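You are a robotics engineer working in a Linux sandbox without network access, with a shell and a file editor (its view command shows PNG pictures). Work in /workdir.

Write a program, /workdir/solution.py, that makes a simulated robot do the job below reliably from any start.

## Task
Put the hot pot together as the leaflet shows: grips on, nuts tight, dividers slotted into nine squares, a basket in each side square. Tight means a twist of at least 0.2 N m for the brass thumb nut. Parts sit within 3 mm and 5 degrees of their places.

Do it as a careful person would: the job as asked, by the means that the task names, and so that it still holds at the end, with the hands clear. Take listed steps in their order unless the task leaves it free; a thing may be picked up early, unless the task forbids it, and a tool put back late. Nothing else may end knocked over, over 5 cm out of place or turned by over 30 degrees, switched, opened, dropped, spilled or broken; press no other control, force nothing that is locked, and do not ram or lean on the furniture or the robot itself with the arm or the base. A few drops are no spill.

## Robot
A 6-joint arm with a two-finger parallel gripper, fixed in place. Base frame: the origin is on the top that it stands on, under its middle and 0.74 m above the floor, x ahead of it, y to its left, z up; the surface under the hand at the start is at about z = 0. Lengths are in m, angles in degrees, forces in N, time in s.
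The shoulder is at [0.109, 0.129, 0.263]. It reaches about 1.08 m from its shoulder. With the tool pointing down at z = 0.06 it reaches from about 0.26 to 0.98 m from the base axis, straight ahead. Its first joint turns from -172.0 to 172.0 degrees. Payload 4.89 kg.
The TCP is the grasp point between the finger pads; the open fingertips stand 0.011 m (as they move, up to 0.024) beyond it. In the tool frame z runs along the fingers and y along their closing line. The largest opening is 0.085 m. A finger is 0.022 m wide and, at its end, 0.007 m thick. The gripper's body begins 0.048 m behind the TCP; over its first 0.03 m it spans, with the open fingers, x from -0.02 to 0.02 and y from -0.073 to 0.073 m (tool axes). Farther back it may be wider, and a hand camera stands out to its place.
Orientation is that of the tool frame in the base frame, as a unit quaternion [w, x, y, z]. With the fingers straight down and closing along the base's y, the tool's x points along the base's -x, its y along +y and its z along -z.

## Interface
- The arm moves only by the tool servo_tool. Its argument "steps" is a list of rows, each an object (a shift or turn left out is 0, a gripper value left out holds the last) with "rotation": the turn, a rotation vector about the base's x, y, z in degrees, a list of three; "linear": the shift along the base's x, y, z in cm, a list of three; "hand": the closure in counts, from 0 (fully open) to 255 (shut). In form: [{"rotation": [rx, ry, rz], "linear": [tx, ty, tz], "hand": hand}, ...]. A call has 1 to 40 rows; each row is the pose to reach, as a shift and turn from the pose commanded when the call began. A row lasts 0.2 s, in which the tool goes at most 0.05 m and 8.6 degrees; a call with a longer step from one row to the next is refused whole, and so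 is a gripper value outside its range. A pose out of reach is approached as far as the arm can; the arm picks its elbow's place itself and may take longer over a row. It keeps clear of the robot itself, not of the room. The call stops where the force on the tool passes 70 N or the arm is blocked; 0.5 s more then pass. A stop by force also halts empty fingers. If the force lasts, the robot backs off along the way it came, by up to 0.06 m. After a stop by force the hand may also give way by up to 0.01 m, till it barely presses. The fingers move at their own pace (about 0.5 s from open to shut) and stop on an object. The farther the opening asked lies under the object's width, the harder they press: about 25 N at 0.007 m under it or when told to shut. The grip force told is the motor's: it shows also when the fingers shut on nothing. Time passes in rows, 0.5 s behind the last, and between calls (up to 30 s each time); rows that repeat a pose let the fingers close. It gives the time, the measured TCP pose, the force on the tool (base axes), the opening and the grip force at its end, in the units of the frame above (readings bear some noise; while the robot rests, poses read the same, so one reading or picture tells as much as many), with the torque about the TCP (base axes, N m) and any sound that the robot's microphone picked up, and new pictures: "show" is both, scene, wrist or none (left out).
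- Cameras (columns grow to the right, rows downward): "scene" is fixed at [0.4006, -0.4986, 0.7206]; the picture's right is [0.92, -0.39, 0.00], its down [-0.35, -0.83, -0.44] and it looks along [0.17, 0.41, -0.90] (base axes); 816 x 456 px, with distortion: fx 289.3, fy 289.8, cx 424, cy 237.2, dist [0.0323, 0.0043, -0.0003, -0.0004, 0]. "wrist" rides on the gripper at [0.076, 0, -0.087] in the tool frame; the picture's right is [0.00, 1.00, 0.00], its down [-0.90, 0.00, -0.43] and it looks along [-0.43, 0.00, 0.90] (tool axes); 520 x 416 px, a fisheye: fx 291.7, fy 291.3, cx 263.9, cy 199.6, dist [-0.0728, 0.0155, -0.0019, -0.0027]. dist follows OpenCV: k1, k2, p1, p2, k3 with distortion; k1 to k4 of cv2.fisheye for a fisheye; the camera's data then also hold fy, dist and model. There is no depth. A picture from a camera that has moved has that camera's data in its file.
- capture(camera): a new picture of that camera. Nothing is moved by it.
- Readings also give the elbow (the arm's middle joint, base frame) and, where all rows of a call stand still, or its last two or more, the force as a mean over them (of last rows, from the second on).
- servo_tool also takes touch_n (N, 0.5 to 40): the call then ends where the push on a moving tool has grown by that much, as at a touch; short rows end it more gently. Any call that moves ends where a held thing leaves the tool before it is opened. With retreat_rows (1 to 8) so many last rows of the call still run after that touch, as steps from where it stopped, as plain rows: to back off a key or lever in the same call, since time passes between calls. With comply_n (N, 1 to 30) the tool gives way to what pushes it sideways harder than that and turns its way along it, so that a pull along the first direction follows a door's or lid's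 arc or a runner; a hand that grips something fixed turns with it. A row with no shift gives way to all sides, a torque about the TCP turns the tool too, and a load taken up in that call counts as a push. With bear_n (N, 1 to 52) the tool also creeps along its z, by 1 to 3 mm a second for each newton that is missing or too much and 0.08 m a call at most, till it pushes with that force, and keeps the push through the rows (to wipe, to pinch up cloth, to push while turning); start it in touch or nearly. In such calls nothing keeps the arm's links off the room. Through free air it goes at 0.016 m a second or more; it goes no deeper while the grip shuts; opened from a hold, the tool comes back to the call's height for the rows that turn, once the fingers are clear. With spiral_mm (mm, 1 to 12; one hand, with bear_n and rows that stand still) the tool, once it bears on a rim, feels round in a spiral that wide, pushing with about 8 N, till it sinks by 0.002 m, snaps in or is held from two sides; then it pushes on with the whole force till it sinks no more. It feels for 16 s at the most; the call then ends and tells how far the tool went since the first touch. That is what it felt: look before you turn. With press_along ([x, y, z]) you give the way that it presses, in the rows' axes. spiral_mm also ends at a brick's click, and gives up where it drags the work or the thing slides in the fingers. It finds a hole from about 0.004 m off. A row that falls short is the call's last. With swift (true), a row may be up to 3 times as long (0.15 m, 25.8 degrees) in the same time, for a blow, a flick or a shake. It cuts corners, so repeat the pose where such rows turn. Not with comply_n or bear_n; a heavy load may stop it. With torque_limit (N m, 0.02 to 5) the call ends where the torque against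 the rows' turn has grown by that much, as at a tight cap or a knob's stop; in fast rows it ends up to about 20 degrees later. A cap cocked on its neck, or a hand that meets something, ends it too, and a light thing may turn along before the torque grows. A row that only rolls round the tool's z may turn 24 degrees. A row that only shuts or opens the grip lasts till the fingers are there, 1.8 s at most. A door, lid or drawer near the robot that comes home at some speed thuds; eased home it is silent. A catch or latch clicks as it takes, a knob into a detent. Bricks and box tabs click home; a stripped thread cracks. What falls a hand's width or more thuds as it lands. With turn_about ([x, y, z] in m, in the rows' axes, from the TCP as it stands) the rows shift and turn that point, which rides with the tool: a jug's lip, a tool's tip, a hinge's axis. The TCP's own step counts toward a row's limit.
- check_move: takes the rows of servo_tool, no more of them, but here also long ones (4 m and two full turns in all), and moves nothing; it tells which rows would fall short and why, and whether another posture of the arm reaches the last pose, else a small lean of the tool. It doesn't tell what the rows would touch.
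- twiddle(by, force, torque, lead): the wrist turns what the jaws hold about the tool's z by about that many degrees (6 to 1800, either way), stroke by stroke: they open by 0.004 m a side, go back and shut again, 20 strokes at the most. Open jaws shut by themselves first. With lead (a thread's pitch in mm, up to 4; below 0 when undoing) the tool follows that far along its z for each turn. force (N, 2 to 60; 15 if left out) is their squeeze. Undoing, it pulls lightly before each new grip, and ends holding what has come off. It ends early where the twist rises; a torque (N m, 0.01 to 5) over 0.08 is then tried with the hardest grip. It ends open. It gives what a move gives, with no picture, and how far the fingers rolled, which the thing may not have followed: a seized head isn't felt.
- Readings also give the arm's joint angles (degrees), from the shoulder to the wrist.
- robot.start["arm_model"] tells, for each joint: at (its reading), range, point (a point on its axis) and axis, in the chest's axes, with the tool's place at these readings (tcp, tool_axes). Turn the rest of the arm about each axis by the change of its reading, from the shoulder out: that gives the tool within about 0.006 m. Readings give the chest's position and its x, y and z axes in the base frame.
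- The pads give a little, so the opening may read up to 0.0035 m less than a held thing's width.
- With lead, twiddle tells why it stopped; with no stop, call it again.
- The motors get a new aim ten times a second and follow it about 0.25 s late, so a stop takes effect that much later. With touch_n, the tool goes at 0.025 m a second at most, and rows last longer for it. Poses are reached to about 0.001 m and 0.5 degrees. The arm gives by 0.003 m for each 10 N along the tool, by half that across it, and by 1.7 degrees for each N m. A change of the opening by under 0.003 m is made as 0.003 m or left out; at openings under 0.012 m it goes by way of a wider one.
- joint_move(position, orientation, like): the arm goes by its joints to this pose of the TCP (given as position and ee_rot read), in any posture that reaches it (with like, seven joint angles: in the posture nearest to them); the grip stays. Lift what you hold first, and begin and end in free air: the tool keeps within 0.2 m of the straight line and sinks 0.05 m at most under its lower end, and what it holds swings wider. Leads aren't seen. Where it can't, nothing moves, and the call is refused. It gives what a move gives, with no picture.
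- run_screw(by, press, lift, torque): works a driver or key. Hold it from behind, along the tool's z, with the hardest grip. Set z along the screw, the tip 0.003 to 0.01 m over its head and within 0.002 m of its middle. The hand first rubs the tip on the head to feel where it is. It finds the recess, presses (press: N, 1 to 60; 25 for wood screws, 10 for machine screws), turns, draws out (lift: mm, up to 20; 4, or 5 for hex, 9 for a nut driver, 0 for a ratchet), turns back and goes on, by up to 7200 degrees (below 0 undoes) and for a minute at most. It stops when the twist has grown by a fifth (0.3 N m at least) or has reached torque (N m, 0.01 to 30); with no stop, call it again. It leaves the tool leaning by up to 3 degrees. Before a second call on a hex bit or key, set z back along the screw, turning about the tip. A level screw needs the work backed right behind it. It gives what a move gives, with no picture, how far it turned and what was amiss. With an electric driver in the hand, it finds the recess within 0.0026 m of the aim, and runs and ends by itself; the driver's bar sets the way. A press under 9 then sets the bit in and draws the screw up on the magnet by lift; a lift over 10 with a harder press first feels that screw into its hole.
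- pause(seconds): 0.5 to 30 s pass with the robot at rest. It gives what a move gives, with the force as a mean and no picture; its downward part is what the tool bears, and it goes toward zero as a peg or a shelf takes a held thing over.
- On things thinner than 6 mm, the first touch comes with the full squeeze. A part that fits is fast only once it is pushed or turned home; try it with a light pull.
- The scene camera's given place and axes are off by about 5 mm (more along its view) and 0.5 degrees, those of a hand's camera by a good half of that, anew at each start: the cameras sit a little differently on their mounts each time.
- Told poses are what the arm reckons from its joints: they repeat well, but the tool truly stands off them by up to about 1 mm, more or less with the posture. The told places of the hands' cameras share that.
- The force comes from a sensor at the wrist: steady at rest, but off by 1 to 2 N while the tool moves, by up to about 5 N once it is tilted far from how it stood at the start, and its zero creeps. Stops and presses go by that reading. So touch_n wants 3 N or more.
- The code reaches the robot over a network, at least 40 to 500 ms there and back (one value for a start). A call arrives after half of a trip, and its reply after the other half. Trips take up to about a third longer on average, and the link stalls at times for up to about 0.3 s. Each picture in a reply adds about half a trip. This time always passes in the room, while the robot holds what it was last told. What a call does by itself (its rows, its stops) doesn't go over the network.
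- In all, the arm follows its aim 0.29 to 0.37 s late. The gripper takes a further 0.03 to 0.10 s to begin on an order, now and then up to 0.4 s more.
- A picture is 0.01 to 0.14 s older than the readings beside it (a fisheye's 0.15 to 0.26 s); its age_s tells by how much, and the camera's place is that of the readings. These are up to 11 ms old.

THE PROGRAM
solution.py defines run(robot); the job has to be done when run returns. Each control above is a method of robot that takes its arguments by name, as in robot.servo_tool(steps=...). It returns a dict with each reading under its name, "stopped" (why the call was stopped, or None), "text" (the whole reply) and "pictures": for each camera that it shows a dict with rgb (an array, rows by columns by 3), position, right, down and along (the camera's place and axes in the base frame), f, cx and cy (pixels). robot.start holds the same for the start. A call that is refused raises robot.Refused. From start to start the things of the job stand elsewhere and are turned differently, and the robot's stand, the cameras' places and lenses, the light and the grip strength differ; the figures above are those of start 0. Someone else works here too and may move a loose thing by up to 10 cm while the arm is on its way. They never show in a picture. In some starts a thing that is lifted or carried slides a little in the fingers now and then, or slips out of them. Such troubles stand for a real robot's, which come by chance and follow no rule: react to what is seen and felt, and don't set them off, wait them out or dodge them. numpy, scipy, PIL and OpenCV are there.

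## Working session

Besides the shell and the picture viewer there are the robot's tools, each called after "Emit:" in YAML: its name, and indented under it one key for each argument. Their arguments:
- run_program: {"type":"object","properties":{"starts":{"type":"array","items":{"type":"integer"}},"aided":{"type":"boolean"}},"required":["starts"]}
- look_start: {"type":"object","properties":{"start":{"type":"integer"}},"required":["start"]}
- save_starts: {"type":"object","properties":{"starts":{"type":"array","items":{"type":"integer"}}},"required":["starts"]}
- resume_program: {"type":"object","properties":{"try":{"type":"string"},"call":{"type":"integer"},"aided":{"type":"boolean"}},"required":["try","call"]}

Start 0 reads:
clock: 0.0
position: [0.4966, -0.0245, 0.3522]
ee_rot: [0.0, 0.0, 1.0, -0.001]
ft_force: [0.0, 0.0, 0.0]
ft_torque: [0.0, 0.0, 0.0]
opening: 0.0851
grip_force: 0.1
joint angles: [-21.0, -8.8, 0.0, 111.9, 103.0, 90.1, -21.0]
elbow: [0.0009, 0.0301, 0.683]
chest position: [0.0, -0.0, 0.263]
chest axes: [[1.0, 0.0004, 0.0], [-0.0004, 1.0, 0.0], [0.0, 0.0, 1.0]]
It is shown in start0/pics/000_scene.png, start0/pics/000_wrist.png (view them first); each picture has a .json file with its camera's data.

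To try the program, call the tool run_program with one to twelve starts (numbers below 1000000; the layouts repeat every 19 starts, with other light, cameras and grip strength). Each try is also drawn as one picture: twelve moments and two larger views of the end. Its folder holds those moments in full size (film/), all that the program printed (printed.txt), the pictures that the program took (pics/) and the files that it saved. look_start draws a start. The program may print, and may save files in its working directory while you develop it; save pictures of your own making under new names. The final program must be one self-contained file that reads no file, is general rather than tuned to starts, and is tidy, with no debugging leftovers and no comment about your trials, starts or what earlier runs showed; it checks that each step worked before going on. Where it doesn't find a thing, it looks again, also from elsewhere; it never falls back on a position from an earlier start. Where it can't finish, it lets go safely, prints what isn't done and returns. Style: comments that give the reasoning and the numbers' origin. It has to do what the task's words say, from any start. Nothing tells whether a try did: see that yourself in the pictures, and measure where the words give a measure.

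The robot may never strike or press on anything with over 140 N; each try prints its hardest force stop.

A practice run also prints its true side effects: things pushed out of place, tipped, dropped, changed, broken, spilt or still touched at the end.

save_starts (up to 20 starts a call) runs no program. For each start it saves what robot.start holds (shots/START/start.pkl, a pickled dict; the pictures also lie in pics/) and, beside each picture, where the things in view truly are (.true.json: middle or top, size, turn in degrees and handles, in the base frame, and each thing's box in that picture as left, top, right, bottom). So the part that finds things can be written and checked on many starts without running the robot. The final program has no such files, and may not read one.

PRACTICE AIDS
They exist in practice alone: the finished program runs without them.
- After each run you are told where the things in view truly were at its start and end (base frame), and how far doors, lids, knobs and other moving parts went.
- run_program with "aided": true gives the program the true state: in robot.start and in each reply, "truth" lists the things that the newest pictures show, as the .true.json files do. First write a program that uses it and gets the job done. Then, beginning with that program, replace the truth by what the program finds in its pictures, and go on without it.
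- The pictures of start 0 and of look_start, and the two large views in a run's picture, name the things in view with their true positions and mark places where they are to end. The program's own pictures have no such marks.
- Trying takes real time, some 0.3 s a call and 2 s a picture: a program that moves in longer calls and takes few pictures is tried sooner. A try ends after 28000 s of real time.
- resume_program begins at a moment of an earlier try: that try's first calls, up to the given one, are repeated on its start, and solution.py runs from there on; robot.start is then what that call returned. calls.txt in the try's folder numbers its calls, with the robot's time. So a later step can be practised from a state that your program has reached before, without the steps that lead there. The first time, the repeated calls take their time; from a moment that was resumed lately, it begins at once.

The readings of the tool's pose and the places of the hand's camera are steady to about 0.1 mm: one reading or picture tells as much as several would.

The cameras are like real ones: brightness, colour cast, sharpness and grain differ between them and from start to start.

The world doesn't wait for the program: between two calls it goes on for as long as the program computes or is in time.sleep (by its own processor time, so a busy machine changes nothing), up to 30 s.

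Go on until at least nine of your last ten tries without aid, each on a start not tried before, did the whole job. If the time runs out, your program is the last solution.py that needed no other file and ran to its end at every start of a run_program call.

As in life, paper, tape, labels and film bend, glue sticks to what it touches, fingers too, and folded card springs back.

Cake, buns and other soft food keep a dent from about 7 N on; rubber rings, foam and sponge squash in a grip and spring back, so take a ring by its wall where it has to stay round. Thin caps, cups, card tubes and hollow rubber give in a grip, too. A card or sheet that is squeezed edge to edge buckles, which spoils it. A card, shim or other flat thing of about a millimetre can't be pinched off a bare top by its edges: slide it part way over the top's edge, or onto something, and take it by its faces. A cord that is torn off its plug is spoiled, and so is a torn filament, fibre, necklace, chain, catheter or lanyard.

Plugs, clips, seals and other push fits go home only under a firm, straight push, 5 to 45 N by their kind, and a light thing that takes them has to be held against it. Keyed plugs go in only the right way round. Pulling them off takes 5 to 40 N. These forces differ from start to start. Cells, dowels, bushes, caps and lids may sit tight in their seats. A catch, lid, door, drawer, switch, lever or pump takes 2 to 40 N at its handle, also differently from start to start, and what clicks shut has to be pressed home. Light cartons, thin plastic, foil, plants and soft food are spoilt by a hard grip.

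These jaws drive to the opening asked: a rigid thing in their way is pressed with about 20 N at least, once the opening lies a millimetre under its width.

```bash
cd /workdir; ls -laR . | head -50; cat start0/pics/*.json; nproc; free -g; python3 -c "import cv2, scipy, numpy; print(cv2.__version__, scipy.__version__, numpy.__version__)"; python3 --version
```

```text
.:
total 16
drwxr-xr-x  4 agent agent 4096 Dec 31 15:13 .
drwxr-xr-x 22 root  root  4096 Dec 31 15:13 ..
drwxr-xr-x  2 agent agent 4096 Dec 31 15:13 pics
drwxr-xr-x  3 agent agent 4096 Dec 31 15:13 start0

./pics:
total 8
drwxr-xr-x 2 agent agent 4096 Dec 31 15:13 .
drwxr-xr-x 4 agent agent 4096 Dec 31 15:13 ..

./start0:
total 12
drwxr-xr-x 3 agent agent 4096 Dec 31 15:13 .
drwxr-xr-x 4 agent agent 4096 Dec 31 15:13 ..
drwxr-xr-x 2 agent agent 4096 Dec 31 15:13 pics

./start0/pics:
total 820
drwxr-xr-x 2 agent agent   4096 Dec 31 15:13 .
drwxr-xr-x 3 agent agent   4096 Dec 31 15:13 ..
-rw-r--r-- 1 agent agent    277 Jan  1  1970 000_scene.json
-rw-r--r-- 1 agent agent 517497 Jan  1  1970 000_scene.png
-rw-r--r-- 1 agent agent    272 Jan  1  1970 000_wrist.json
-rw-r--r-- 1 agent agent 300860 Jan  1  1970 000_wrist.png
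{"position": [0.4006, -0.4986, 0.7206], "right": [0.922, -0.3873, 0.0], "down": [-0.3479, -0.8282, -0.4395], "along": [0.1702, 0.4052, -0.8982], "f": 289.3, "cx": 424.0, "cy": 237.2, "fy": 289.8, "dist": [0.0323, 0.0043, -0.0003, -0.0004, 0], "model": "radial", "age_s": 0.134}{"position": [0.4205, -0.0251, 0.4394], "right": [0.0, 1.0, -0.0021], "down": [0.9031, 0.0009, 0.4295], "along": [0.4295, -0.0018, -0.9031], "f": 291.7, "cx": 263.9, "cy": 199.6, "fy": 291.3, "dist": [-0.0728, 0.0155, -0.0019, -0.0027], "model": "fisheye", "age_s": 0.231}2
               total        used        free      shared  buff/cache   available
Mem:               3           0           3           0           0           3
Swap:              0           0           0
4.12.0 1.16.1 2.3.5
Python 3.13.15
```

View /workdir/start0/pics/000_scene.png

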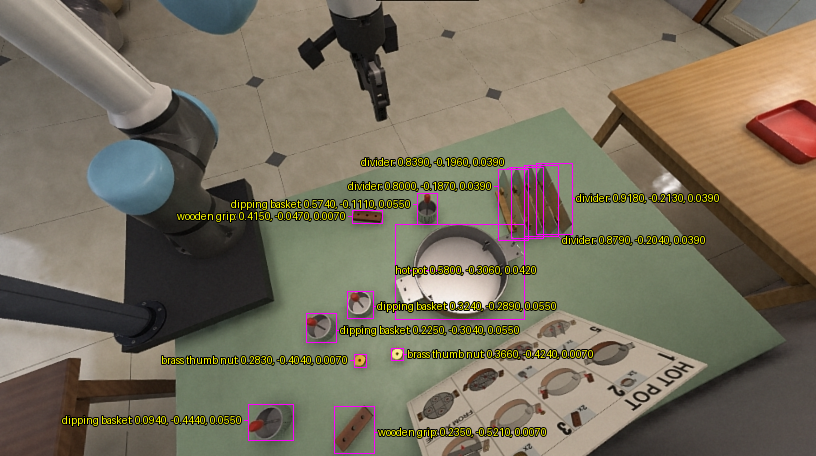

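View /workdir/start0/pics/000_wrist.png

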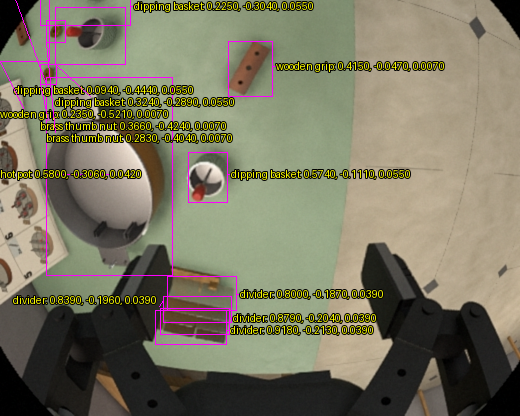

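Emit:
save_starts:
  starts: [0,1,2,3,4,5,6,7,8,9,10,11,12,13,14,15,16,17,18]

```text
shots/0: start.pkl, pics/000_scene.true.json, pics/000_wrist.true.json
shots/1: start.pkl, 
shots/2: start.pkl, pics/000_scene.true.json, pics/000_wrist.true.json
shots/3: start.pkl, pics/000_scene.true.json, pics/000_wrist.true.json
shots/4: start.pkl, 
shots/5: start.pkl, pics/000_scene.true.json, pics/000_wrist.true.json
shots/6: start.pkl, pics/000_scene.true.json, pics/000_wrist.true.json
shots/7: start.pkl, pics/000_scene.true.json, pics/000_wrist.true.json
shots/8: start.pkl, pics/000_scene.true.json, pics/000_wrist.true.json
shots/9: start.pkl, pics/000_scene.true.json, pics/000_wrist.true.json
shots/10: start.pkl, pics/000_scene.true.json, pics/000_wrist.true.json
shots/11: start.pkl, pics/000_scene.true.json, pics/000_wrist.true.json
shots/12: start.pkl, 
shots/13: start.pkl, pics/000_scene.true.json, pics/000_wrist.true.json
shots/14: start.pkl, pics/000_scene.true.json, pics/000_wrist.true.json
shots/15: start.pkl, 
shots/16: start.pkl, pics/000_scene.true.json, pics/000_wrist.true.json
shots/17: start.pkl, pics/000_scene.true.json, pics/000_wrist.true.json
shots/18: start.pkl, 
```

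Emit:
look_start:
  start: 1

```text
clock: 0.0
position: [0.4211, -0.2591, 0.2553]
ee_rot: [0.0, 0.0, 1.0, 0.001]
ft_force: [0.0, 0.0, 0.0]
ft_torque: [0.0, 0.0, 0.0]
opening: 0.0851
grip_force: 0.0
joint angles: [-53.2, -2.5, 0.0, 121.6, 119.0, 90.0, -53.2]
elbow: [0.0538, 0.0189, 0.688]
chest position: [0.0001, -0.0, 0.2631]
chest axes: [[1.0, 0.0, 0.0], [0.0, 1.0, 0.0], [0.0, 0.0, 1.0]]
pictures: runs/002_start1/pics/000_scene.png, runs/002_start1/pics/000_wrist.png
```

```bash
cd /workdir; ls -R shots/0 shots/1 runs; cat shots/0/pics/000_scene.true.json; echo; python3 -c "
import pickle
d=pickle.load(open('shots/0/start.pkl','rb'))
for k,v in d.items():
    if k=='pictures':
        for c,p in v.items():
            print(c,{a:(b if a!='rgb' else b.shape) for a,b in p.items()})
    else: print(k,v)
"
```

```text
runs:
002_start1

runs/002_start1:
pics

runs/002_start1/pics:
000_scene.json
000_scene.png
000_wrist.json
000_wrist.png

shots/0:
pics
start.pkl

shots/0/pics:
000_scene.json
000_scene.png
000_scene.true.json
000_wrist.json
000_wrist.png
000_wrist.true.json

shots/1:
pics
start.pkl

shots/1/pics:
000_scene.json
000_scene.png
000_wrist.json
000_wrist.png
{"time_s": 0.0, "things": [{"name": "hot pot", "centre": [0.58, -0.306, 0.042], "size": [0.32, 0.227, 0.084], "yaw": -180.0, "tilt": 0, "foot_top_z": [0.0, 0.084], "box": [395, 224, 524, 319]}, {"name": "divider", "centre": [0.918, -0.213, 0.039], "size": [0.206, 0.002, 0.058], "yaw": -102.0, "tilt": 0, "foot_top_z": [0.01, 0.068], "box": [536, 163, 572, 234]}, {"name": "divider", "centre": [0.879, -0.204, 0.039], "size": [0.206, 0.002, 0.058], "yaw": -102.0, "tilt": 0, "foot_top_z": [0.01, 0.068], "box": [524, 165, 558, 236]}, {"name": "divider", "centre": [0.839, -0.196, 0.039], "size": [0.206, 0.002, 0.058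], "yaw": -102.0, "tilt": 180, "foot_top_z": [0.01, 0.068], "box": [511, 167, 543, 238]}, {"name": "divider", "centre": [0.8, -0.187, 0.039], "size": [0.206, 0.002, 0.058], "yaw": -102.0, "tilt": 180, "foot_top_z": [0.01, 0.068], "box": [498, 169, 528, 240]}, {"name": "dipping basket", "centre": [0.574, -0.111, 0.055], "size": [0.054, 0.054, 0.11], "yaw": 140.0, "tilt": 0, "foot_top_z": [0.0, 0.11], "box": [417, 193, 437, 224]}, {"name": "dipping basket", "centre": [0.094, -0.444, 0.055], "size": [0.054, 0.054, 0.11], "yaw": -120.0, "tilt": 0, "foot_top_z": [0.0, 0.11], "box": [248, 404, 293, 440]}, {"name": "dipping basket", "centre": [0.324, -0.289, 0.055], "size": [0.054, 0.054, 0.11], "yaw": -45.0, "tilt": 0, "foot_top_z": [0.0, 0.11], "box": [347, 291, 373, 318]}, {"name": "dipping basket", "centre": [0.225, -0.304, 0.055], "size": [0.054, 0.054, 0.11], "yaw": 6.0, "tilt": 0, "foot_top_z": [0.0, 0.11], "box": [306, 313, 336, 342]}, {"name": "wooden grip", "centre": [0.235, -0.521, 0.007], "size": [0.028, 0.08, 0.014], "yaw": 116.0, "tilt": 0, "foot_top_z": [0.0, 0.014], "box": [334, 406, 374, 453]}, {"name": "wooden grip", "centre": [0.415, -0.047, 0.007], "size": [0.028, 0.08, 0.014], "yaw": 61.0, "tilt": 0, "foot_top_z": [0.0, 0.014], "box": [352, 210, 382, 223]}, {"name": "brass thumb nut", "centre": [0.366, -0.424, 0.007], "size": [0.026, 0.026, 0.014], "yaw": -165.0, "tilt": 0, "foot_top_z": [0.0, 0.014], "box": [391, 348, 403, 360]}, {"name": "brass thumb nut", "centre": [0.283, -0.404, 0.007], "size": [0.026, 0.026, 0.014], "yaw": -81.0, "tilt": 0, "foot_top_z": [0.0, 0.014], "box": [354, 354, 366, 367]}]}
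stopped None
text clock: 0.0
position: [0.4966, -0.0245, 0.3522]
ee_rot: [0.0, 0.0, 1.0, -0.001]
ft_force: [0.0, 0.0, 0.0]
ft_torque: [0.0, 0.0, 0.0]
opening: 0.0851
grip_force: 0.1
joint angles: [-21.0, -8.8, 0.0, 111.9, 103.0, 90.1, -21.0]
elbow: [0.0009, 0.0301, 0.683]
chest position: [0.0, -0.0, 0.263]
chest axes: [[1.0, 0.0004, 0.0], [-0.0004, 1.0, 0.0], [0.0, 0.0, 1.0]]
clock 0.0
position [0.4966, -0.0245, 0.3522]
ee_rot [0.0, 0.0, 1.0, -0.001]
ft_force [0.0, 0.0, 0.0]
ft_torque [0.0, 0.0, 0.0]
opening 0.0851
grip_force 0.1
joint angles [-21.0, -8.8, 0.0, 111.9, 103.0, 90.1, -21.0]
elbow [0.0009, 0.0301, 0.683]
chest position [0.0, -0.0, 0.263]
chest axes [[1.0, 0.0004, 0.0], [-0.0004, 1.0, 0.0], [0.0, 0.0, 1.0]]
scene {'position': array([ 0.4006, -0.4986,  0.7206]), 'right': array([ 0.922 , -0.3873,  0.    ]), 'down': array([-0.3479, -0.8282, -0.4395]), 'along': array([ 0.1702,  0.4052, -0.8982]), 'f': 289.3, 'cx': 424.0, 'cy': 237.2, 'fy': 289.8, 'dist': array([ 0.0323,  0.0043, -0.0003, -0.0004,  0.    ]), 'model': 'radial', 'age_s': 0.134, 'rgb': (456, 816, 3)}
wrist {'position': array([ 0.4205, -0.0251,  0.4394]), 'right': array([ 0.    ,  1.    , -0.0021]), 'down': array([9.031e-01, 9.000e-04, 4.295e-01]), 'along': array([ 0.4295, -0.0018, -0.9031]), 'f': 291.7, 'cx': 263.9, 'cy': 199.6, 'fy': 291.3, 'dist': array([-0.0728,  0.0155, -0.0019, -0.0027]), 'model': 'fisheye', 'age_s': 0.231, 'rgb': (416, 520, 3)}
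arm_model {'at': [-21.04, -8.85, 0.0, 111.89, 103.03, 90.1, -21.02], 'range': [[-170.0, 170.0], [-95.0, 112.0], [0.0, 0.0], [2.0, 164.0], [-66.0, 273.0], [-170.0, 170.0], [-175.0, 175.0]], 'point': [[0.06, 0.0, 0.0], [0.1095, 0.1288, 0.0], [0.1095, 0.1288, 0.0], [0.0015, 0.03, 0.42], [0.3579, -0.1071, 0.3315], [0.4035, 0.0114, 0.3315], [0.4968, -0.0246, 0.2315]], 'axis': [[0.0, 0.0, 1.0], [0.359, 0.9334, 0.0], [0.0, 0.0, 0.0], [0.359, 0.9334, 0.0], [-0.359, -0.9334, 0.0], [-0.9334, 0.359, 0.0001], [-0.0008, -0.0017, -1.0]], 'slides': [False, False, False, False, False, False, False], 'tcp': [0.4967, -0.0249, 0.0895], 'tool_axes': [[-1.0, 0.0002, 0.0008], [0.0002, 1.0, -0.0017], [-0.0008, -0.0017, -1.0]]}
```

View /workdir/runs/002_start1/pics/000_scene.png

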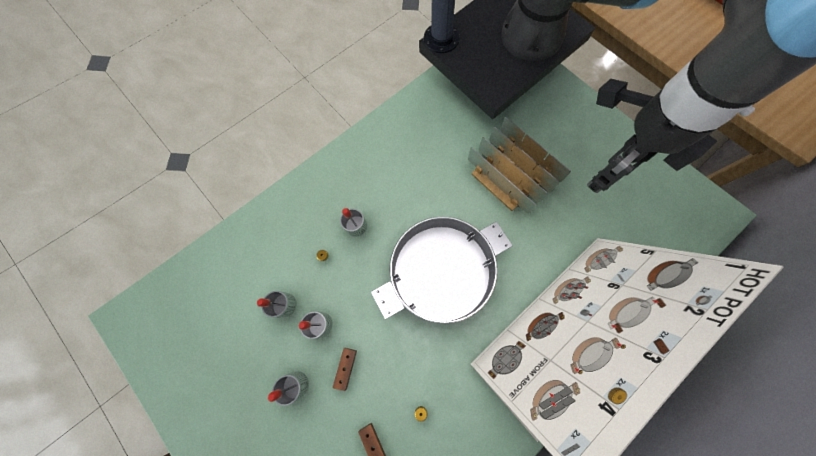

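View /workdir/runs/002_start1/pics/000_wrist.png

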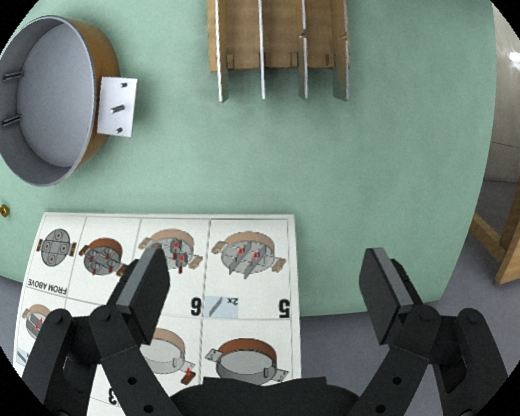

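```bash
cd /workdir; mkdir -p v; python3 -c "
import cv2,numpy as np,pickle
ims=[]
for s in range(19):
    d=pickle.load(open(f'shots/{s}/start.pkl','rb'))
    im=d['pictures']['scene']['rgb'][:,:,::-1].copy()
    p=d['pictures']['scene']
    print(s,d['position'],d['ee_rot'],d['joint angles'],p['position'],p['along'],p['f'],im.shape, d['pictures']['wrist']['rgb'].shape,d['pictures']['wrist']['f'])
    im=cv2.resize(im,(816,456))
    cv2.putText(im,str(s),(10,30),0,1,(0,0,255),2)
    ims.append(im)
ims.append(ims[0]*0)
for k in range(0,20,6):
    g=ims[k:k+6]
    while len(g)<6:g.append(ims[-1])
    cv2.imwrite(f'v/scenes{k//6}.png',np.vstack([np.hstack(g[i:i+2]) for i in (0,2,4)]))
"
```

```text
0 [0.4966, -0.0245, 0.3522] [0.0, 0.0, 1.0, -0.001] [-21.0, -8.8, 0.0, 111.9, 103.0, 90.1, -21.0] [ 0.4006 -0.4986  0.7206] [ 0.1702  0.4052 -0.8982] 289.3 (456, 816, 3) (416, 520, 3) 291.7
1 [0.4211, -0.2591, 0.2553] [0.0, 0.0, 1.0, 0.001] [-53.2, -2.5, 0.0, 121.6, 119.0, 90.0, -53.2] [ 0.3993 -0.6493  0.7204] [-0.2024  0.1791 -0.9628] 307.3 (456, 816, 3) (416, 520, 3) 291.7
2 [0.482, -0.0316, 0.3527] [0.0, -0.001, 1.0, 0.0] [-22.7, -11.0, 0.0, 113.6, 102.6, 90.0, -22.7] [ 0.0513 -0.498   0.7212] [ 0.3507  0.5453 -0.7614] 282.7 (456, 816, 3) (416, 520, 3) 291.7
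3 [0.2751, -0.551, 0.3044] [0.0, 0.0, 1.0, 0.0] [-81.8, 14.4, 0.0, 94.7, 109.1, 90.0, -81.8] [ 0.0516 -0.6502  0.5607] [ 0.4774 -0.039  -0.8778] 306.4 (456, 816, 3) (416, 520, 3) 291.7
4 [0.1364, -0.5794, 0.306] [0.0, 0.0, 1.0, 0.0] [-95.8, 13.4, 0.0, 95.7, 109.1, 90.0, -95.8] [ 0.3988 -0.5006  0.7206] [-0.3384 -0.1726 -0.925 ] 248.0 (456, 816, 3) (416, 520, 3) 291.7
5 [0.3647, -0.374, 0.327] [-0.001, -0.001, 1.0, -0.001] [-66.9, -1.4, 0.0, 109.0, 107.7, 90.1, -67.0] [ 0.0514 -0.6476  0.7217] [ 0.3968  0.6861 -0.6098] 346.6 (456, 816, 3) (416, 520, 3) 291.7
6 [-0.18, -0.7546, 0.2902] [-0.001, 0.001, 1.0, 0.0] [-117.3, 43.1, 0.0, 53.0, 96.2, 90.1, -117.2] [ 0.2204 -0.6504  0.7203] [ 0.1172 -0.1158 -0.9863] 248.0 (456, 816, 3) (416, 520, 3) 291.7
7 [-0.0206, 0.5696, 0.2791] [0.0, -0.001, 1.0, 0.0] [84.6, 13.5, 0.0, 99.7, 113.2, 90.0, 84.5] [0.3994 0.4993 0.7204] [-0.1636 -0.1811 -0.9698] 329.4 (456, 816, 3) (416, 520, 3) 291.7
8 [0.4814, -0.3739, 0.3314] [0.0, 0.0, 1.0, 0.0] [-55.3, 9.6, 0.0, 96.5, 106.1, 90.0, -55.3] [ 0.0515 -0.6489  0.7209] [ 0.429   0.2986 -0.8525] 291.5 (456, 816, 3) (416, 520, 3) 291.7
9 [0.3114, -0.5507, 0.2987] [-0.001, 0.0, 1.0, 0.0] [-78.2, 16.5, 0.0, 92.8, 109.3, 90.1, -78.2] [0.2223 0.4983 0.7218] [ 0.6667 -0.4773 -0.5724] 312.3 (456, 816, 3) (416, 520, 3) 291.7
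10 [0.3097, -0.3053, 0.348] [0.0, -0.002, 1.0, -0.002] [-70.6, -15.4, 0.0, 117.6, 102.4, 90.1, -70.8] [ 0.4    -0.499   0.5605] [ 0.0068  0.3049 -0.9524] 248.0 (456, 816, 3) (416, 520, 3) 291.7
11 [0.2499, -0.4972, 0.3469] [0.002, 0.002, 1.0, 0.0] [-83.8, 4.8, 0.0, 99.7, 104.4, 89.8, -83.5] [ 0.3997 -0.4988  0.7205] [-0.0904  0.3306 -0.9394] 300.3 (456, 816, 3) (416, 520, 3) 291.7
12 [-0.1076, -0.7679, 0.3239] [0.0, 0.001, 1.0, 0.001] [-112.1, 41.8, 0.0, 50.2, 91.9, 90.1, -112.0] [ 0.0514 -0.6504  0.7206] [ 0.3836 -0.1249 -0.915 ] 248.0 (456, 816, 3) (416, 520, 3) 291.7
13 [-0.051, -0.5586, 0.2772] [-0.001, 0.0, 1.0, 0.0] [-114.8, 12.9, 0.0, 100.9, 113.8, 90.1, -114.8] [ 0.0513 -0.6502  0.7205] [ 0.3638 -0.045  -0.9304] 249.5 (456, 816, 3) (416, 520, 3) 291.7
14 [0.4683, 0.0855, 0.255] [0.0, 0.001, 1.0, 0.0] [-6.9, -6.6, 0.0, 125.2, 118.7, 90.0, -6.8] [0.2218 0.4979 0.5617] [ 0.5302 -0.5897 -0.6092] 350.2 (456, 816, 3) (416, 520, 3) 291.7
15 [-0.1503, -0.7611, 0.2547] [0.0, 0.0, 1.0, 0.0] [-115.2, 43.6, 0.0, 57.2, 100.8, 90.0, -115.2] [ 0.3987 -0.4999  0.7206] [-0.3766  0.0342 -0.9257] 291.6 (456, 816, 3) (416, 520, 3) 291.7
16 [-0.0217, 0.5858, 0.3561] [0.0, 0.0, 1.0, 0.0] [84.9, 12.6, 0.0, 89.2, 101.7, 90.0, 84.9] [ 0.2182 -0.4982  0.7214] [-0.4998  0.5103 -0.6998] 288.3 (456, 816, 3) (416, 520, 3) 291.7
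17 [-0.0764, -0.7719, 0.3366] [0.0, 0.0, 1.0, 0.0] [-109.8, 41.3, 0.0, 49.3, 90.6, 90.0, -109.8] [ 0.3985 -0.5001  0.7206] [-0.4151 -0.0187 -0.9096] 282.0 (456, 816, 3) (416, 520, 3) 291.7
18 [0.0301, -0.4738, 0.3579] [0.0, 0.0, 1.0, 0.0] [-110.0, -3.6, 0.0, 106.4, 102.8, 90.0, -110.0] [ 0.3988 -0.5007  0.7206] [-0.3515 -0.2002 -0.9145] 248.0 (456, 816, 3) (416, 520, 3) 291.7
```

View /workdir/v/scenes0.png

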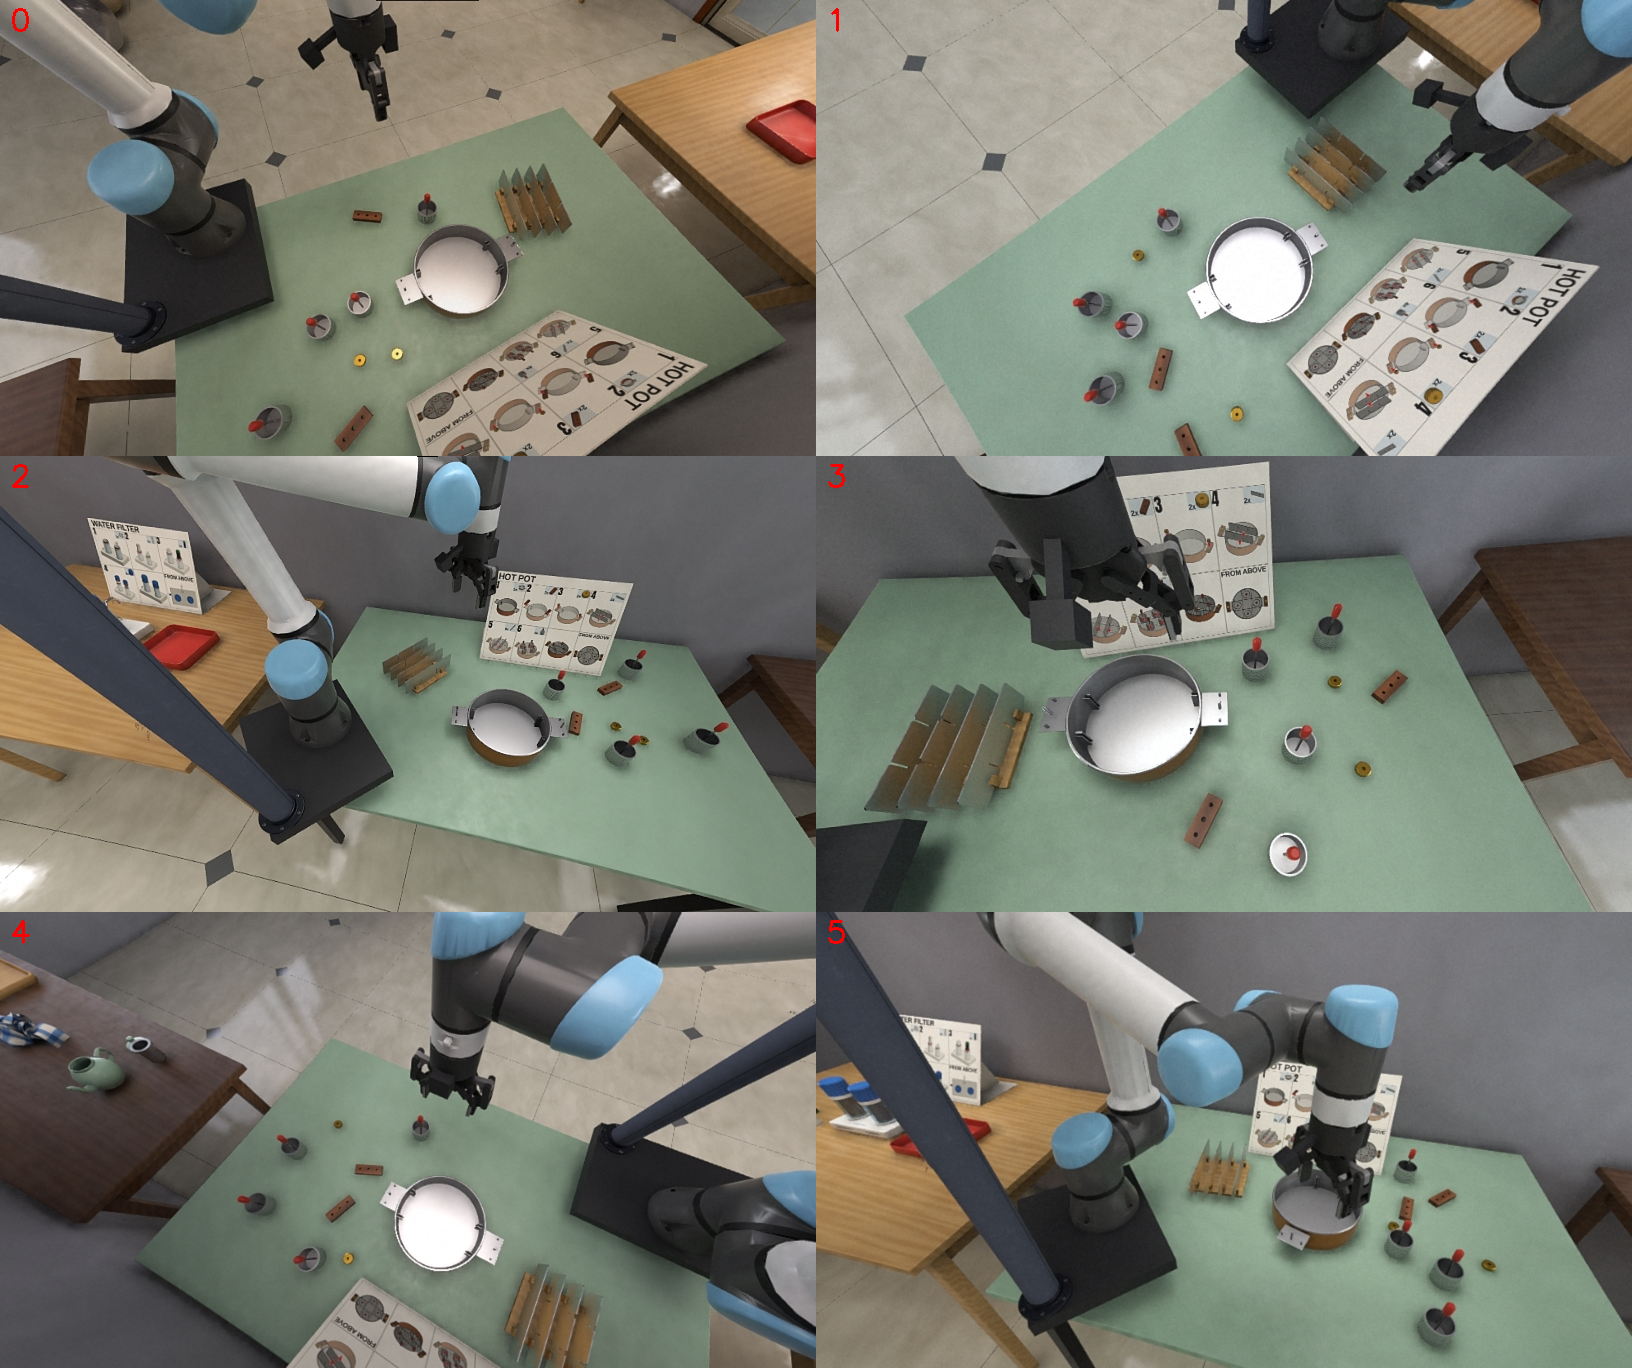

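View /workdir/v/scenes1.png

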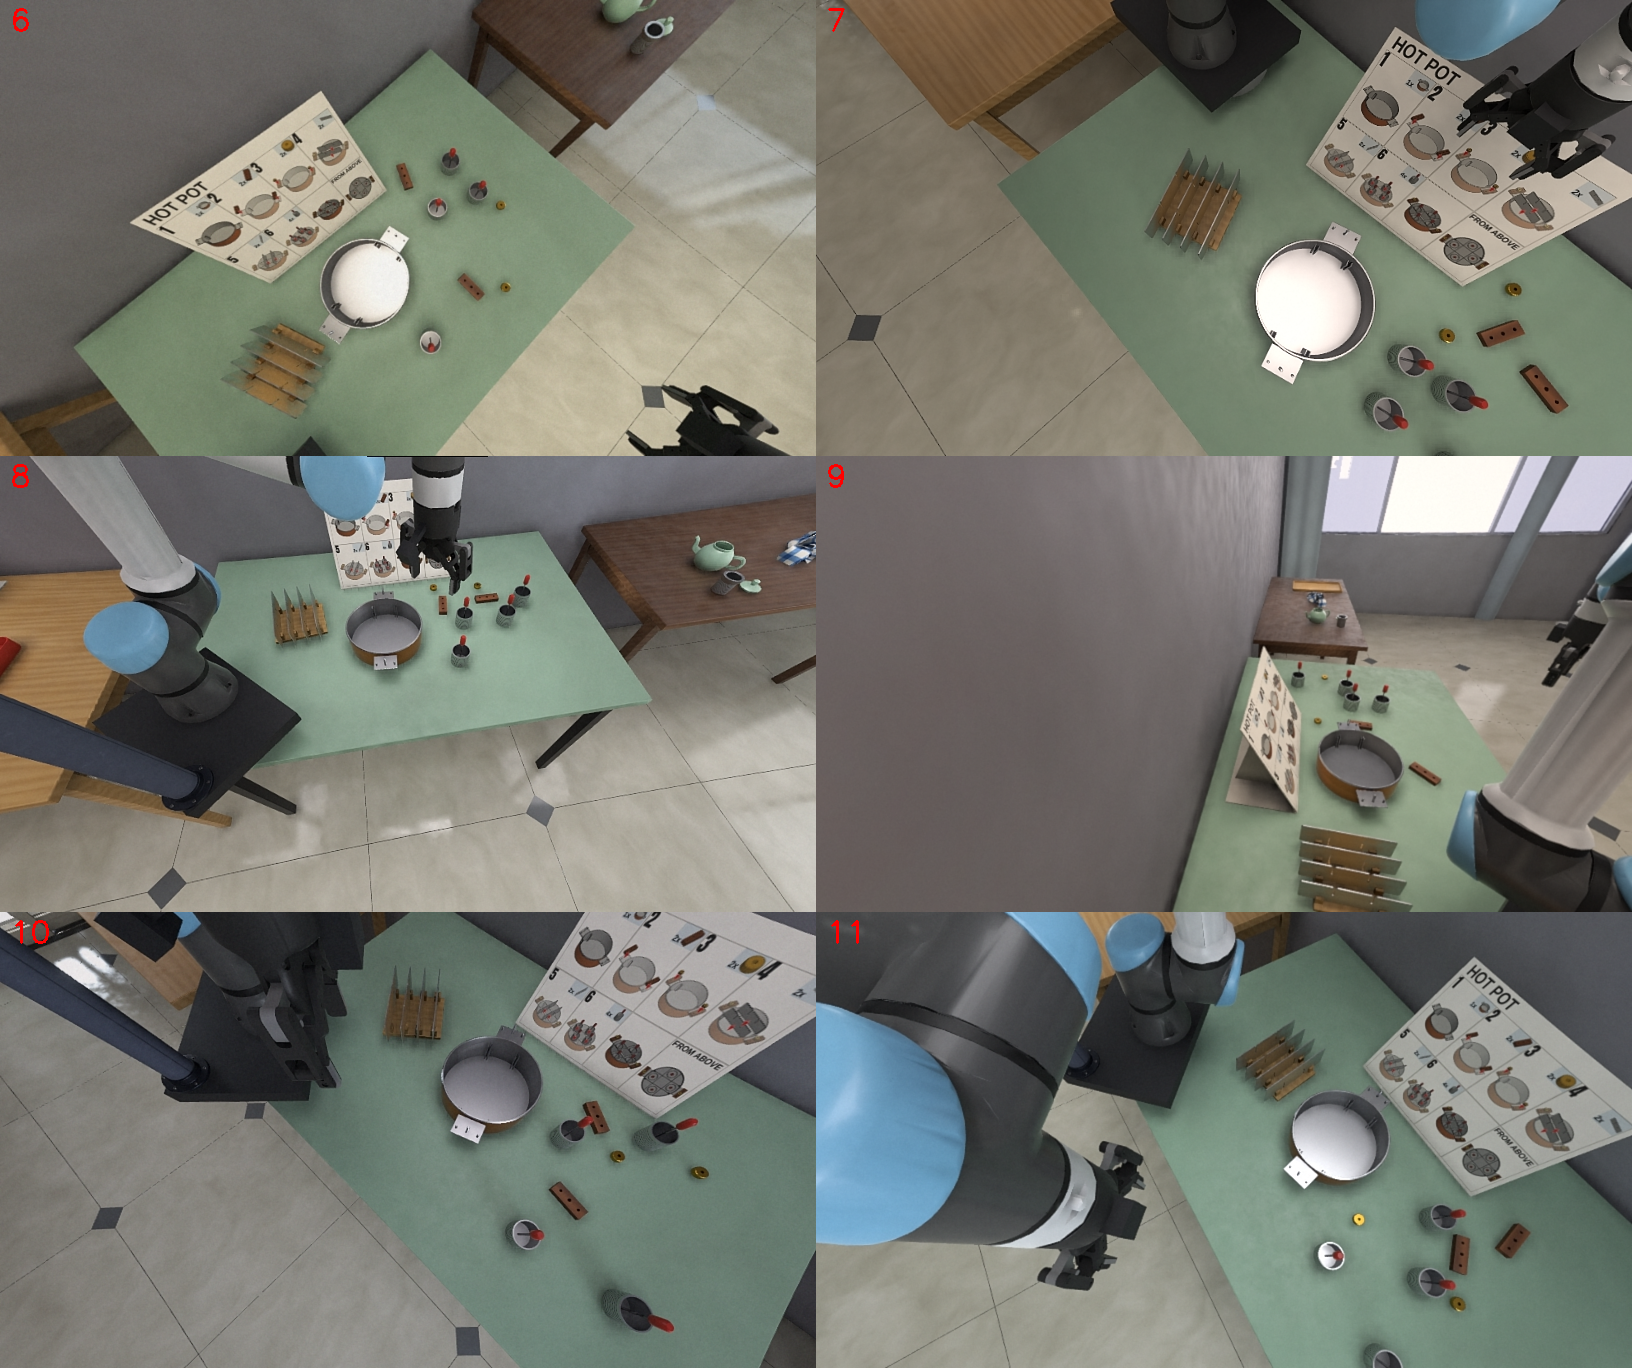

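View /workdir/v/scenes2.png

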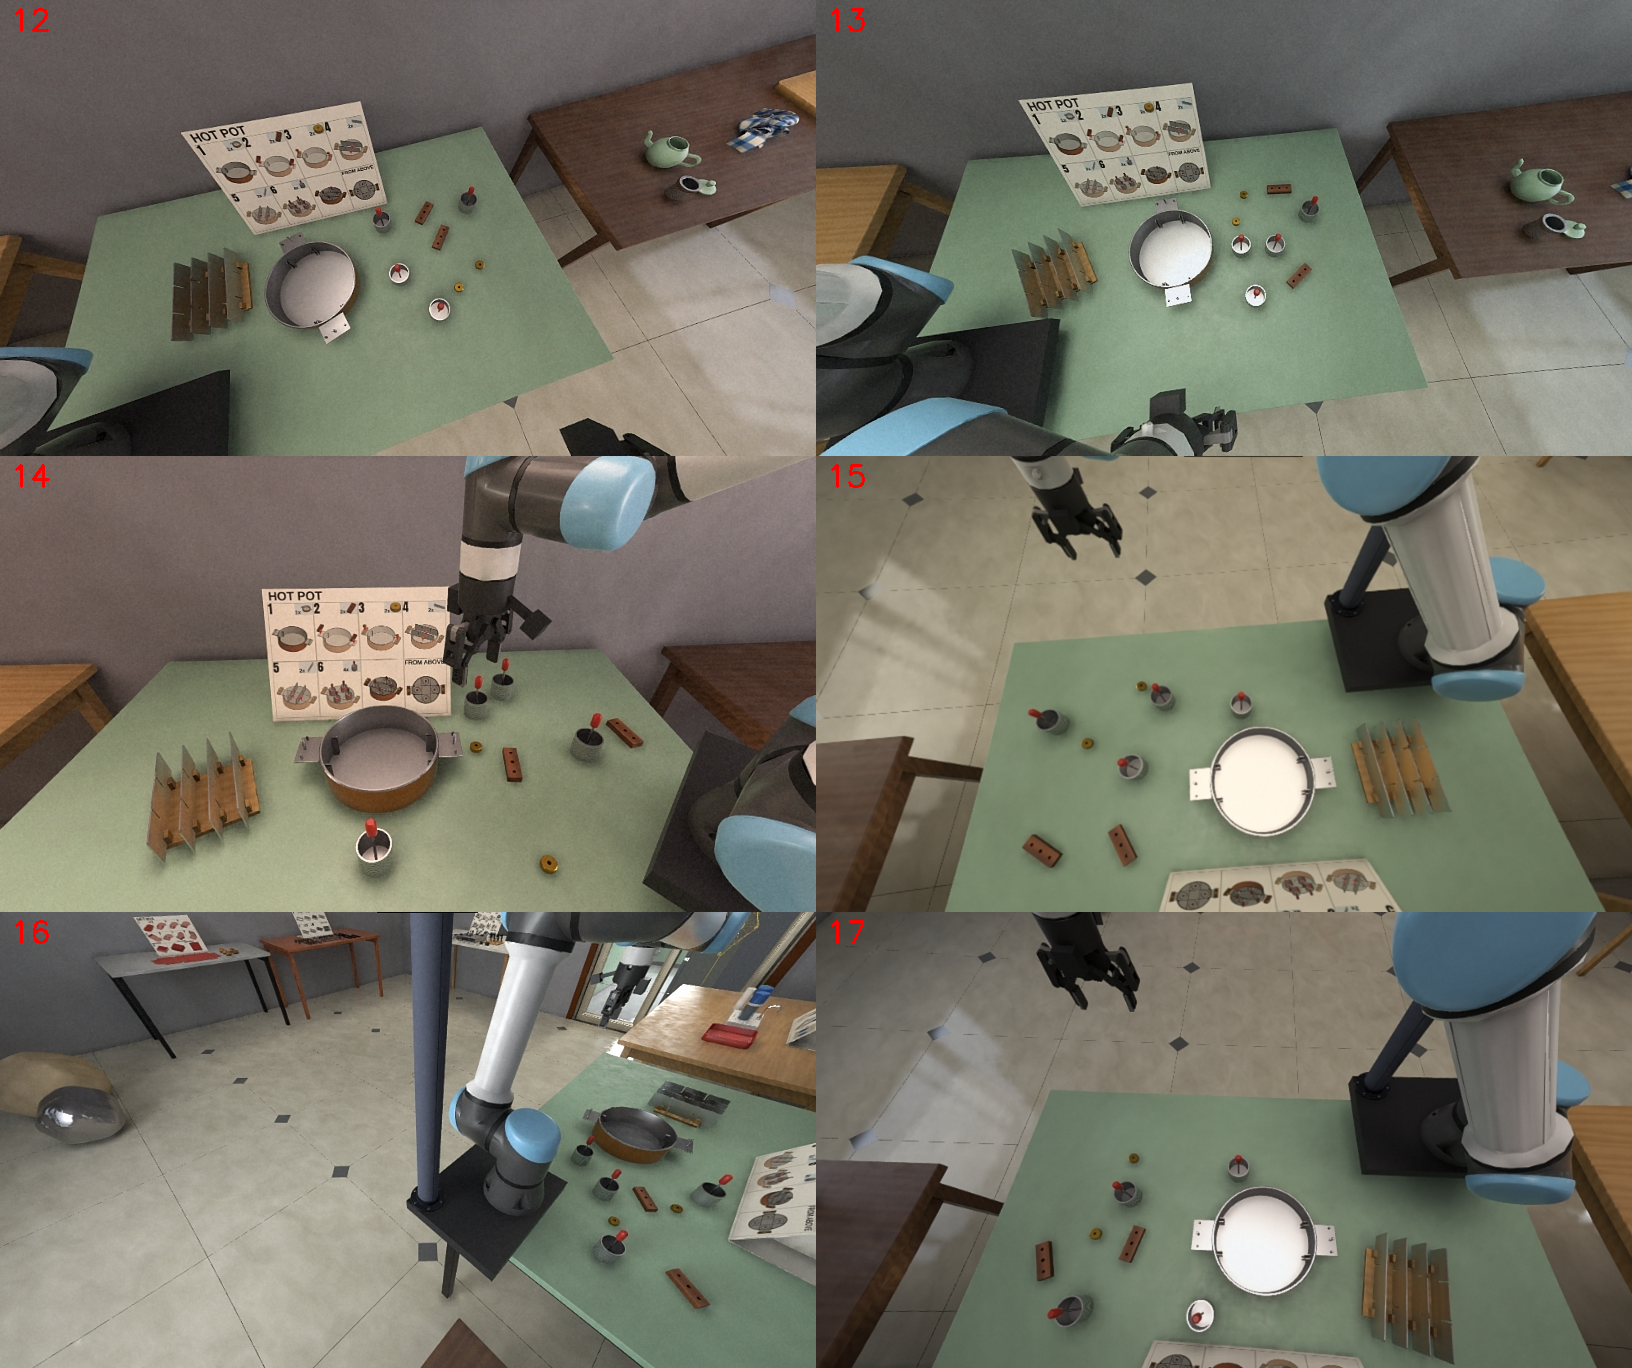

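```bash
cd /workdir; python3 -c "
import json,glob,os,math
for s in range(19):
    f=f'shots/{s}/pics/000_scene.true.json'
    if not os.path.exists(f): continue
    t=json.load(open(f))['things']
    t2=json.load(open(f.replace('scene','wrist')))['things']
    seen=set();out=[]
    for x in t+t2:
        k=(x['name'],tuple(x['centre']))
        if k in seen: continue
        seen.add(k); out.append(x)
    print('START',s)
    print('  '+'; '.join(f\"{x['name'][:9]} {x['centre'][0]},{x['centre'][1]} y{x['yaw']:.0f}\"+(' t%d'%x['tilt'] if x['tilt'] else '') for x in out))
    print('   ',set((x['name'],tuple(x['size'])) for x in out) if s in(0,2,7) else '')
"
```

```text
START 0
  hot pot 0.58,-0.306 y-180; divider 0.918,-0.213 y-102; divider 0.879,-0.204 y-102; divider 0.839,-0.196 y-102 t180; divider 0.8,-0.187 y-102 t180; dipping b 0.574,-0.111 y140; dipping b 0.094,-0.444 y-120; dipping b 0.324,-0.289 y-45; dipping b 0.225,-0.304 y6; wooden gr 0.235,-0.521 y116; wooden gr 0.415,-0.047 y61; brass thu 0.366,-0.424 y-165; brass thu 0.283,-0.404 y-81
    {('hot pot', (0.32, 0.227, 0.084)), ('brass thumb nut', (0.026, 0.026, 0.014)), ('wooden grip', (0.028, 0.08, 0.014)), ('divider', (0.206, 0.002, 0.058)), ('dipping basket', (0.054, 0.054, 0.11))}
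START 2
  hot pot 0.506,-0.242 y139; divider 0.414,0.172 y9; divider 0.42,0.133 y9; divider 0.426,0.093 y9 t180; divider 0.433,0.054 y9 t180; dipping b 0.929,-0.562 y63; dipping b 0.742,-0.217 y68; dipping b 1.034,-0.293 y139; dipping b 0.709,-0.469 y-64; wooden gr 0.924,-0.305 y-98; wooden gr 0.71,-0.337 y121; brass thu 0.799,-0.408 y-180; brass thu 0.819,-0.478 y134; divider r 0.423,0.113 y-81
    {('divider rack', (0.16, 0.14, 0.028)), ('hot pot', (0.32, 0.227, 0.084)), ('brass thumb nut', (0.026, 0.026, 0.014)), ('wooden grip', (0.028, 0.08, 0.014)), ('divider', (0.206, 0.002, 0.058)), ('dipping basket', (0.054, 0.054, 0.11))}
START 3
  hot pot 0.303,-0.489 y-93; divider 0.279,-0.131 y-3; divider 0.277,-0.171 y-3; divider 0.275,-0.211 y-3 t180; divider 0.273,-0.251 y-3 t180; dipping b 0.47,-0.878 y-160; dipping b 0.059,-0.72 y114; dipping b 0.402,-0.712 y48; dipping b 0.224,-0.769 y94; wooden gr 0.12,-0.596 y59; wooden gr 0.338,-0.981 y-143; brass thu 0.178,-0.879 y33; brass thu 0.358,-0.872 y176; leaflet 0.583,-0.55 y-83
    
START 5
  hot pot 0.541,-0.202 y27; divider 0.344,0.094 y50; divider 0.374,0.068 y50; divider 0.404,0.042 y50 t180; divider 0.435,0.016 y50 t180; dipping b 0.643,-0.389 y133; dipping b 0.871,-0.219 y-169; dipping b 0.549,-0.556 y23; dipping b 0.671,-0.493 y-6; wooden gr 0.893,-0.333 y-90; wooden gr 0.773,-0.312 y123; brass thu 0.791,-0.522 y-145; brass thu 0.692,-0.338 y13
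    
START 6
  hot pot 0.318,-0.536 y-78; divider 0.298,-0.181 y19; divider 0.311,-0.218 y19; divider 0.325,-0.256 y19 t180; divider 0.338,-0.294 y19 t180; dipping b 0.09,-0.549 y-34; dipping b 0.328,-0.817 y-67; dipping b 0.28,-0.935 y-144; dipping b 0.4,-0.945 y0; wooden gr 0.105,-0.729 y89; wooden gr 0.474,-0.826 y64; brass thu 0.206,-0.965 y-5; brass thu 0.036,-0.797 y76
    
START 7
  hot pot 0.269,0.568 y19; divider 0.337,0.202 y-156; divider 0.321,0.239 y-156; divider 0.304,0.276 y-156 t180; divider 0.288,0.312 y-156 t180; dipping b 0.195,0.868 y-129; dipping b 0.314,0.803 y118; dipping b 0.214,0.774 y93; dipping b 0.297,0.95 y38; wooden gr 0.032,0.87 y-113; wooden gr 0.056,0.982 y168; brass thu -0.057,0.833 y29; brass thu 0.114,0.803 y-71; leaflet -0.063,0.545 y96
    {('hot pot', (0.32, 0.227, 0.084)), ('brass thumb nut', (0.026, 0.026, 0.014)), ('leaflet', (0.42, 0.193, 0.265)), ('wooden grip', (0.028, 0.08, 0.014)), ('divider', (0.206, 0.002, 0.058)), ('dipping basket', (0.054, 0.054, 0.11))}
START 8
  hot pot 0.515,-0.179 y40; divider 0.358,0.134 y52; divider 0.389,0.109 y52; divider 0.421,0.085 y52 t180; divider 0.452,0.06 y52 t180; dipping b 0.715,-0.346 y-134; dipping b 0.803,-0.453 y-124; dipping b 0.575,-0.417 y-144; dipping b 0.915,-0.454 y145; wooden gr 0.747,-0.244 y-55; wooden gr 0.863,-0.352 y44; brass thu 0.902,-0.294 y-161; brass thu 0.802,-0.168 y-60
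    
START 9
  hot pot 0.532,-0.15 y-40; divider 0.316,0.155 y43; divider 0.344,0.126 y43; divider 0.371,0.097 y43 t180; divider 0.399,0.068 y43 t180; dipping b 0.74,-0.397 y-170; dipping b 0.671,-0.476 y-138; dipping b 0.974,-0.349 y170; dipping b 0.816,-0.457 y142; wooden gr 0.408,-0.305 y-92; wooden gr 0.651,-0.333 y131; brass thu 0.752,-0.231 y129; brass thu 0.938,-0.476 y-110
    
START 10
  hot pot 0.564,-0.165 y-117; divider 0.327,0.089 y83; divider 0.366,0.085 y83; divider 0.406,0.08 y83 t180; divider 0.446,0.075 y83 t180; dipping b 0.598,-0.507 y-2; dipping b 0.762,-0.635 y-25; dipping b 0.921,-0.305 y56; dipping b 0.731,-0.294 y-20; wooden gr 0.82,-0.244 y-172; wooden gr 0.714,-0.439 y34; brass thu 1.004,-0.384 y-78; brass thu 0.843,-0.343 y-155
    
START 11
  hot pot 0.561,-0.169 y59; divider 0.328,0.05 y53; divider 0.36,0.026 y53; divider 0.392,0.002 y53 t180; divider 0.424,-0.022 y53 t180; dipping b 0.718,-0.611 y-124; dipping b 0.793,-0.442 y141; dipping b 0.81,-0.301 y-34; dipping b 0.588,-0.446 y-49; wooden gr 0.981,-0.302 y-32; wooden gr 0.871,-0.363 y175; brass thu 0.866,-0.465 y89; brass thu 0.648,-0.347 y48
    
START 13
  hot pot 0.309,-0.487 y-175; divider 0.261,-0.105 y24; divider 0.277,-0.142 y24; divider 0.294,-0.178 y24 t180; divider 0.31,-0.215 y24 t180; dipping b 0.287,-0.782 y91; dipping b 0.149,-0.704 y-44; dipping b 0.297,-0.683 y116; dipping b 0.388,-0.908 y-175; wooden gr 0.195,-0.841 y37; wooden gr 0.492,-0.836 y-4; brass thu 0.484,-0.716 y93; brass thu 0.39,-0.679 y154
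    
START 14
  hot pot 0.606,0.189 y-136; divider 0.805,0.515 y-21; divider 0.791,0.477 y-21; divider 0.777,0.44 y-21 t180; divider 0.762,0.402 y-21 t180; dipping b 0.467,0.33 y-132; dipping b 0.551,-0.178 y119; dipping b 0.558,-0.074 y42; dipping b 0.311,-0.12 y56; wooden gr 0.267,-0.236 y-122; wooden gr 0.406,0.012 y-141; brass thu 0.258,0.155 y161; brass thu 0.488,0.023 y99; leaflet 0.812,0.052 y-136
    
START 16
  hot pot 0.204,0.557 y-170; divider 0.295,0.946 y-3; divider 0.293,0.906 y-3; divider 0.291,0.866 y-3 t180; divider 0.29,0.826 y-3 t180; dipping b 0.308,0.072 y-171; dipping b 0.126,0.346 y104; dipping b 0.442,0.437 y-107; dipping b 0.233,0.259 y-6; wooden gr 0.468,0.115 y-124; wooden gr 0.326,0.322 y41; brass thu 0.398,0.345 y-118; brass thu 0.291,0.18 y-177
    
START 17
  hot pot 0.305,-0.45 y-90; divider 0.41,-0.084 y-13; divider 0.401,-0.124 y-13; divider 0.393,-0.163 y-13 t180; divider 0.384,-0.202 y-13 t180; dipping b 0.46,-0.578 y1; dipping b 0.459,-0.842 y-35; dipping b 0.135,-0.514 y-48; dipping b 0.211,-0.785 y-65; wooden gr 0.324,-0.758 y76; wooden gr 0.366,-0.949 y-68; brass thu 0.305,-0.849 y55; brass thu 0.106,-0.799 y121
    
```

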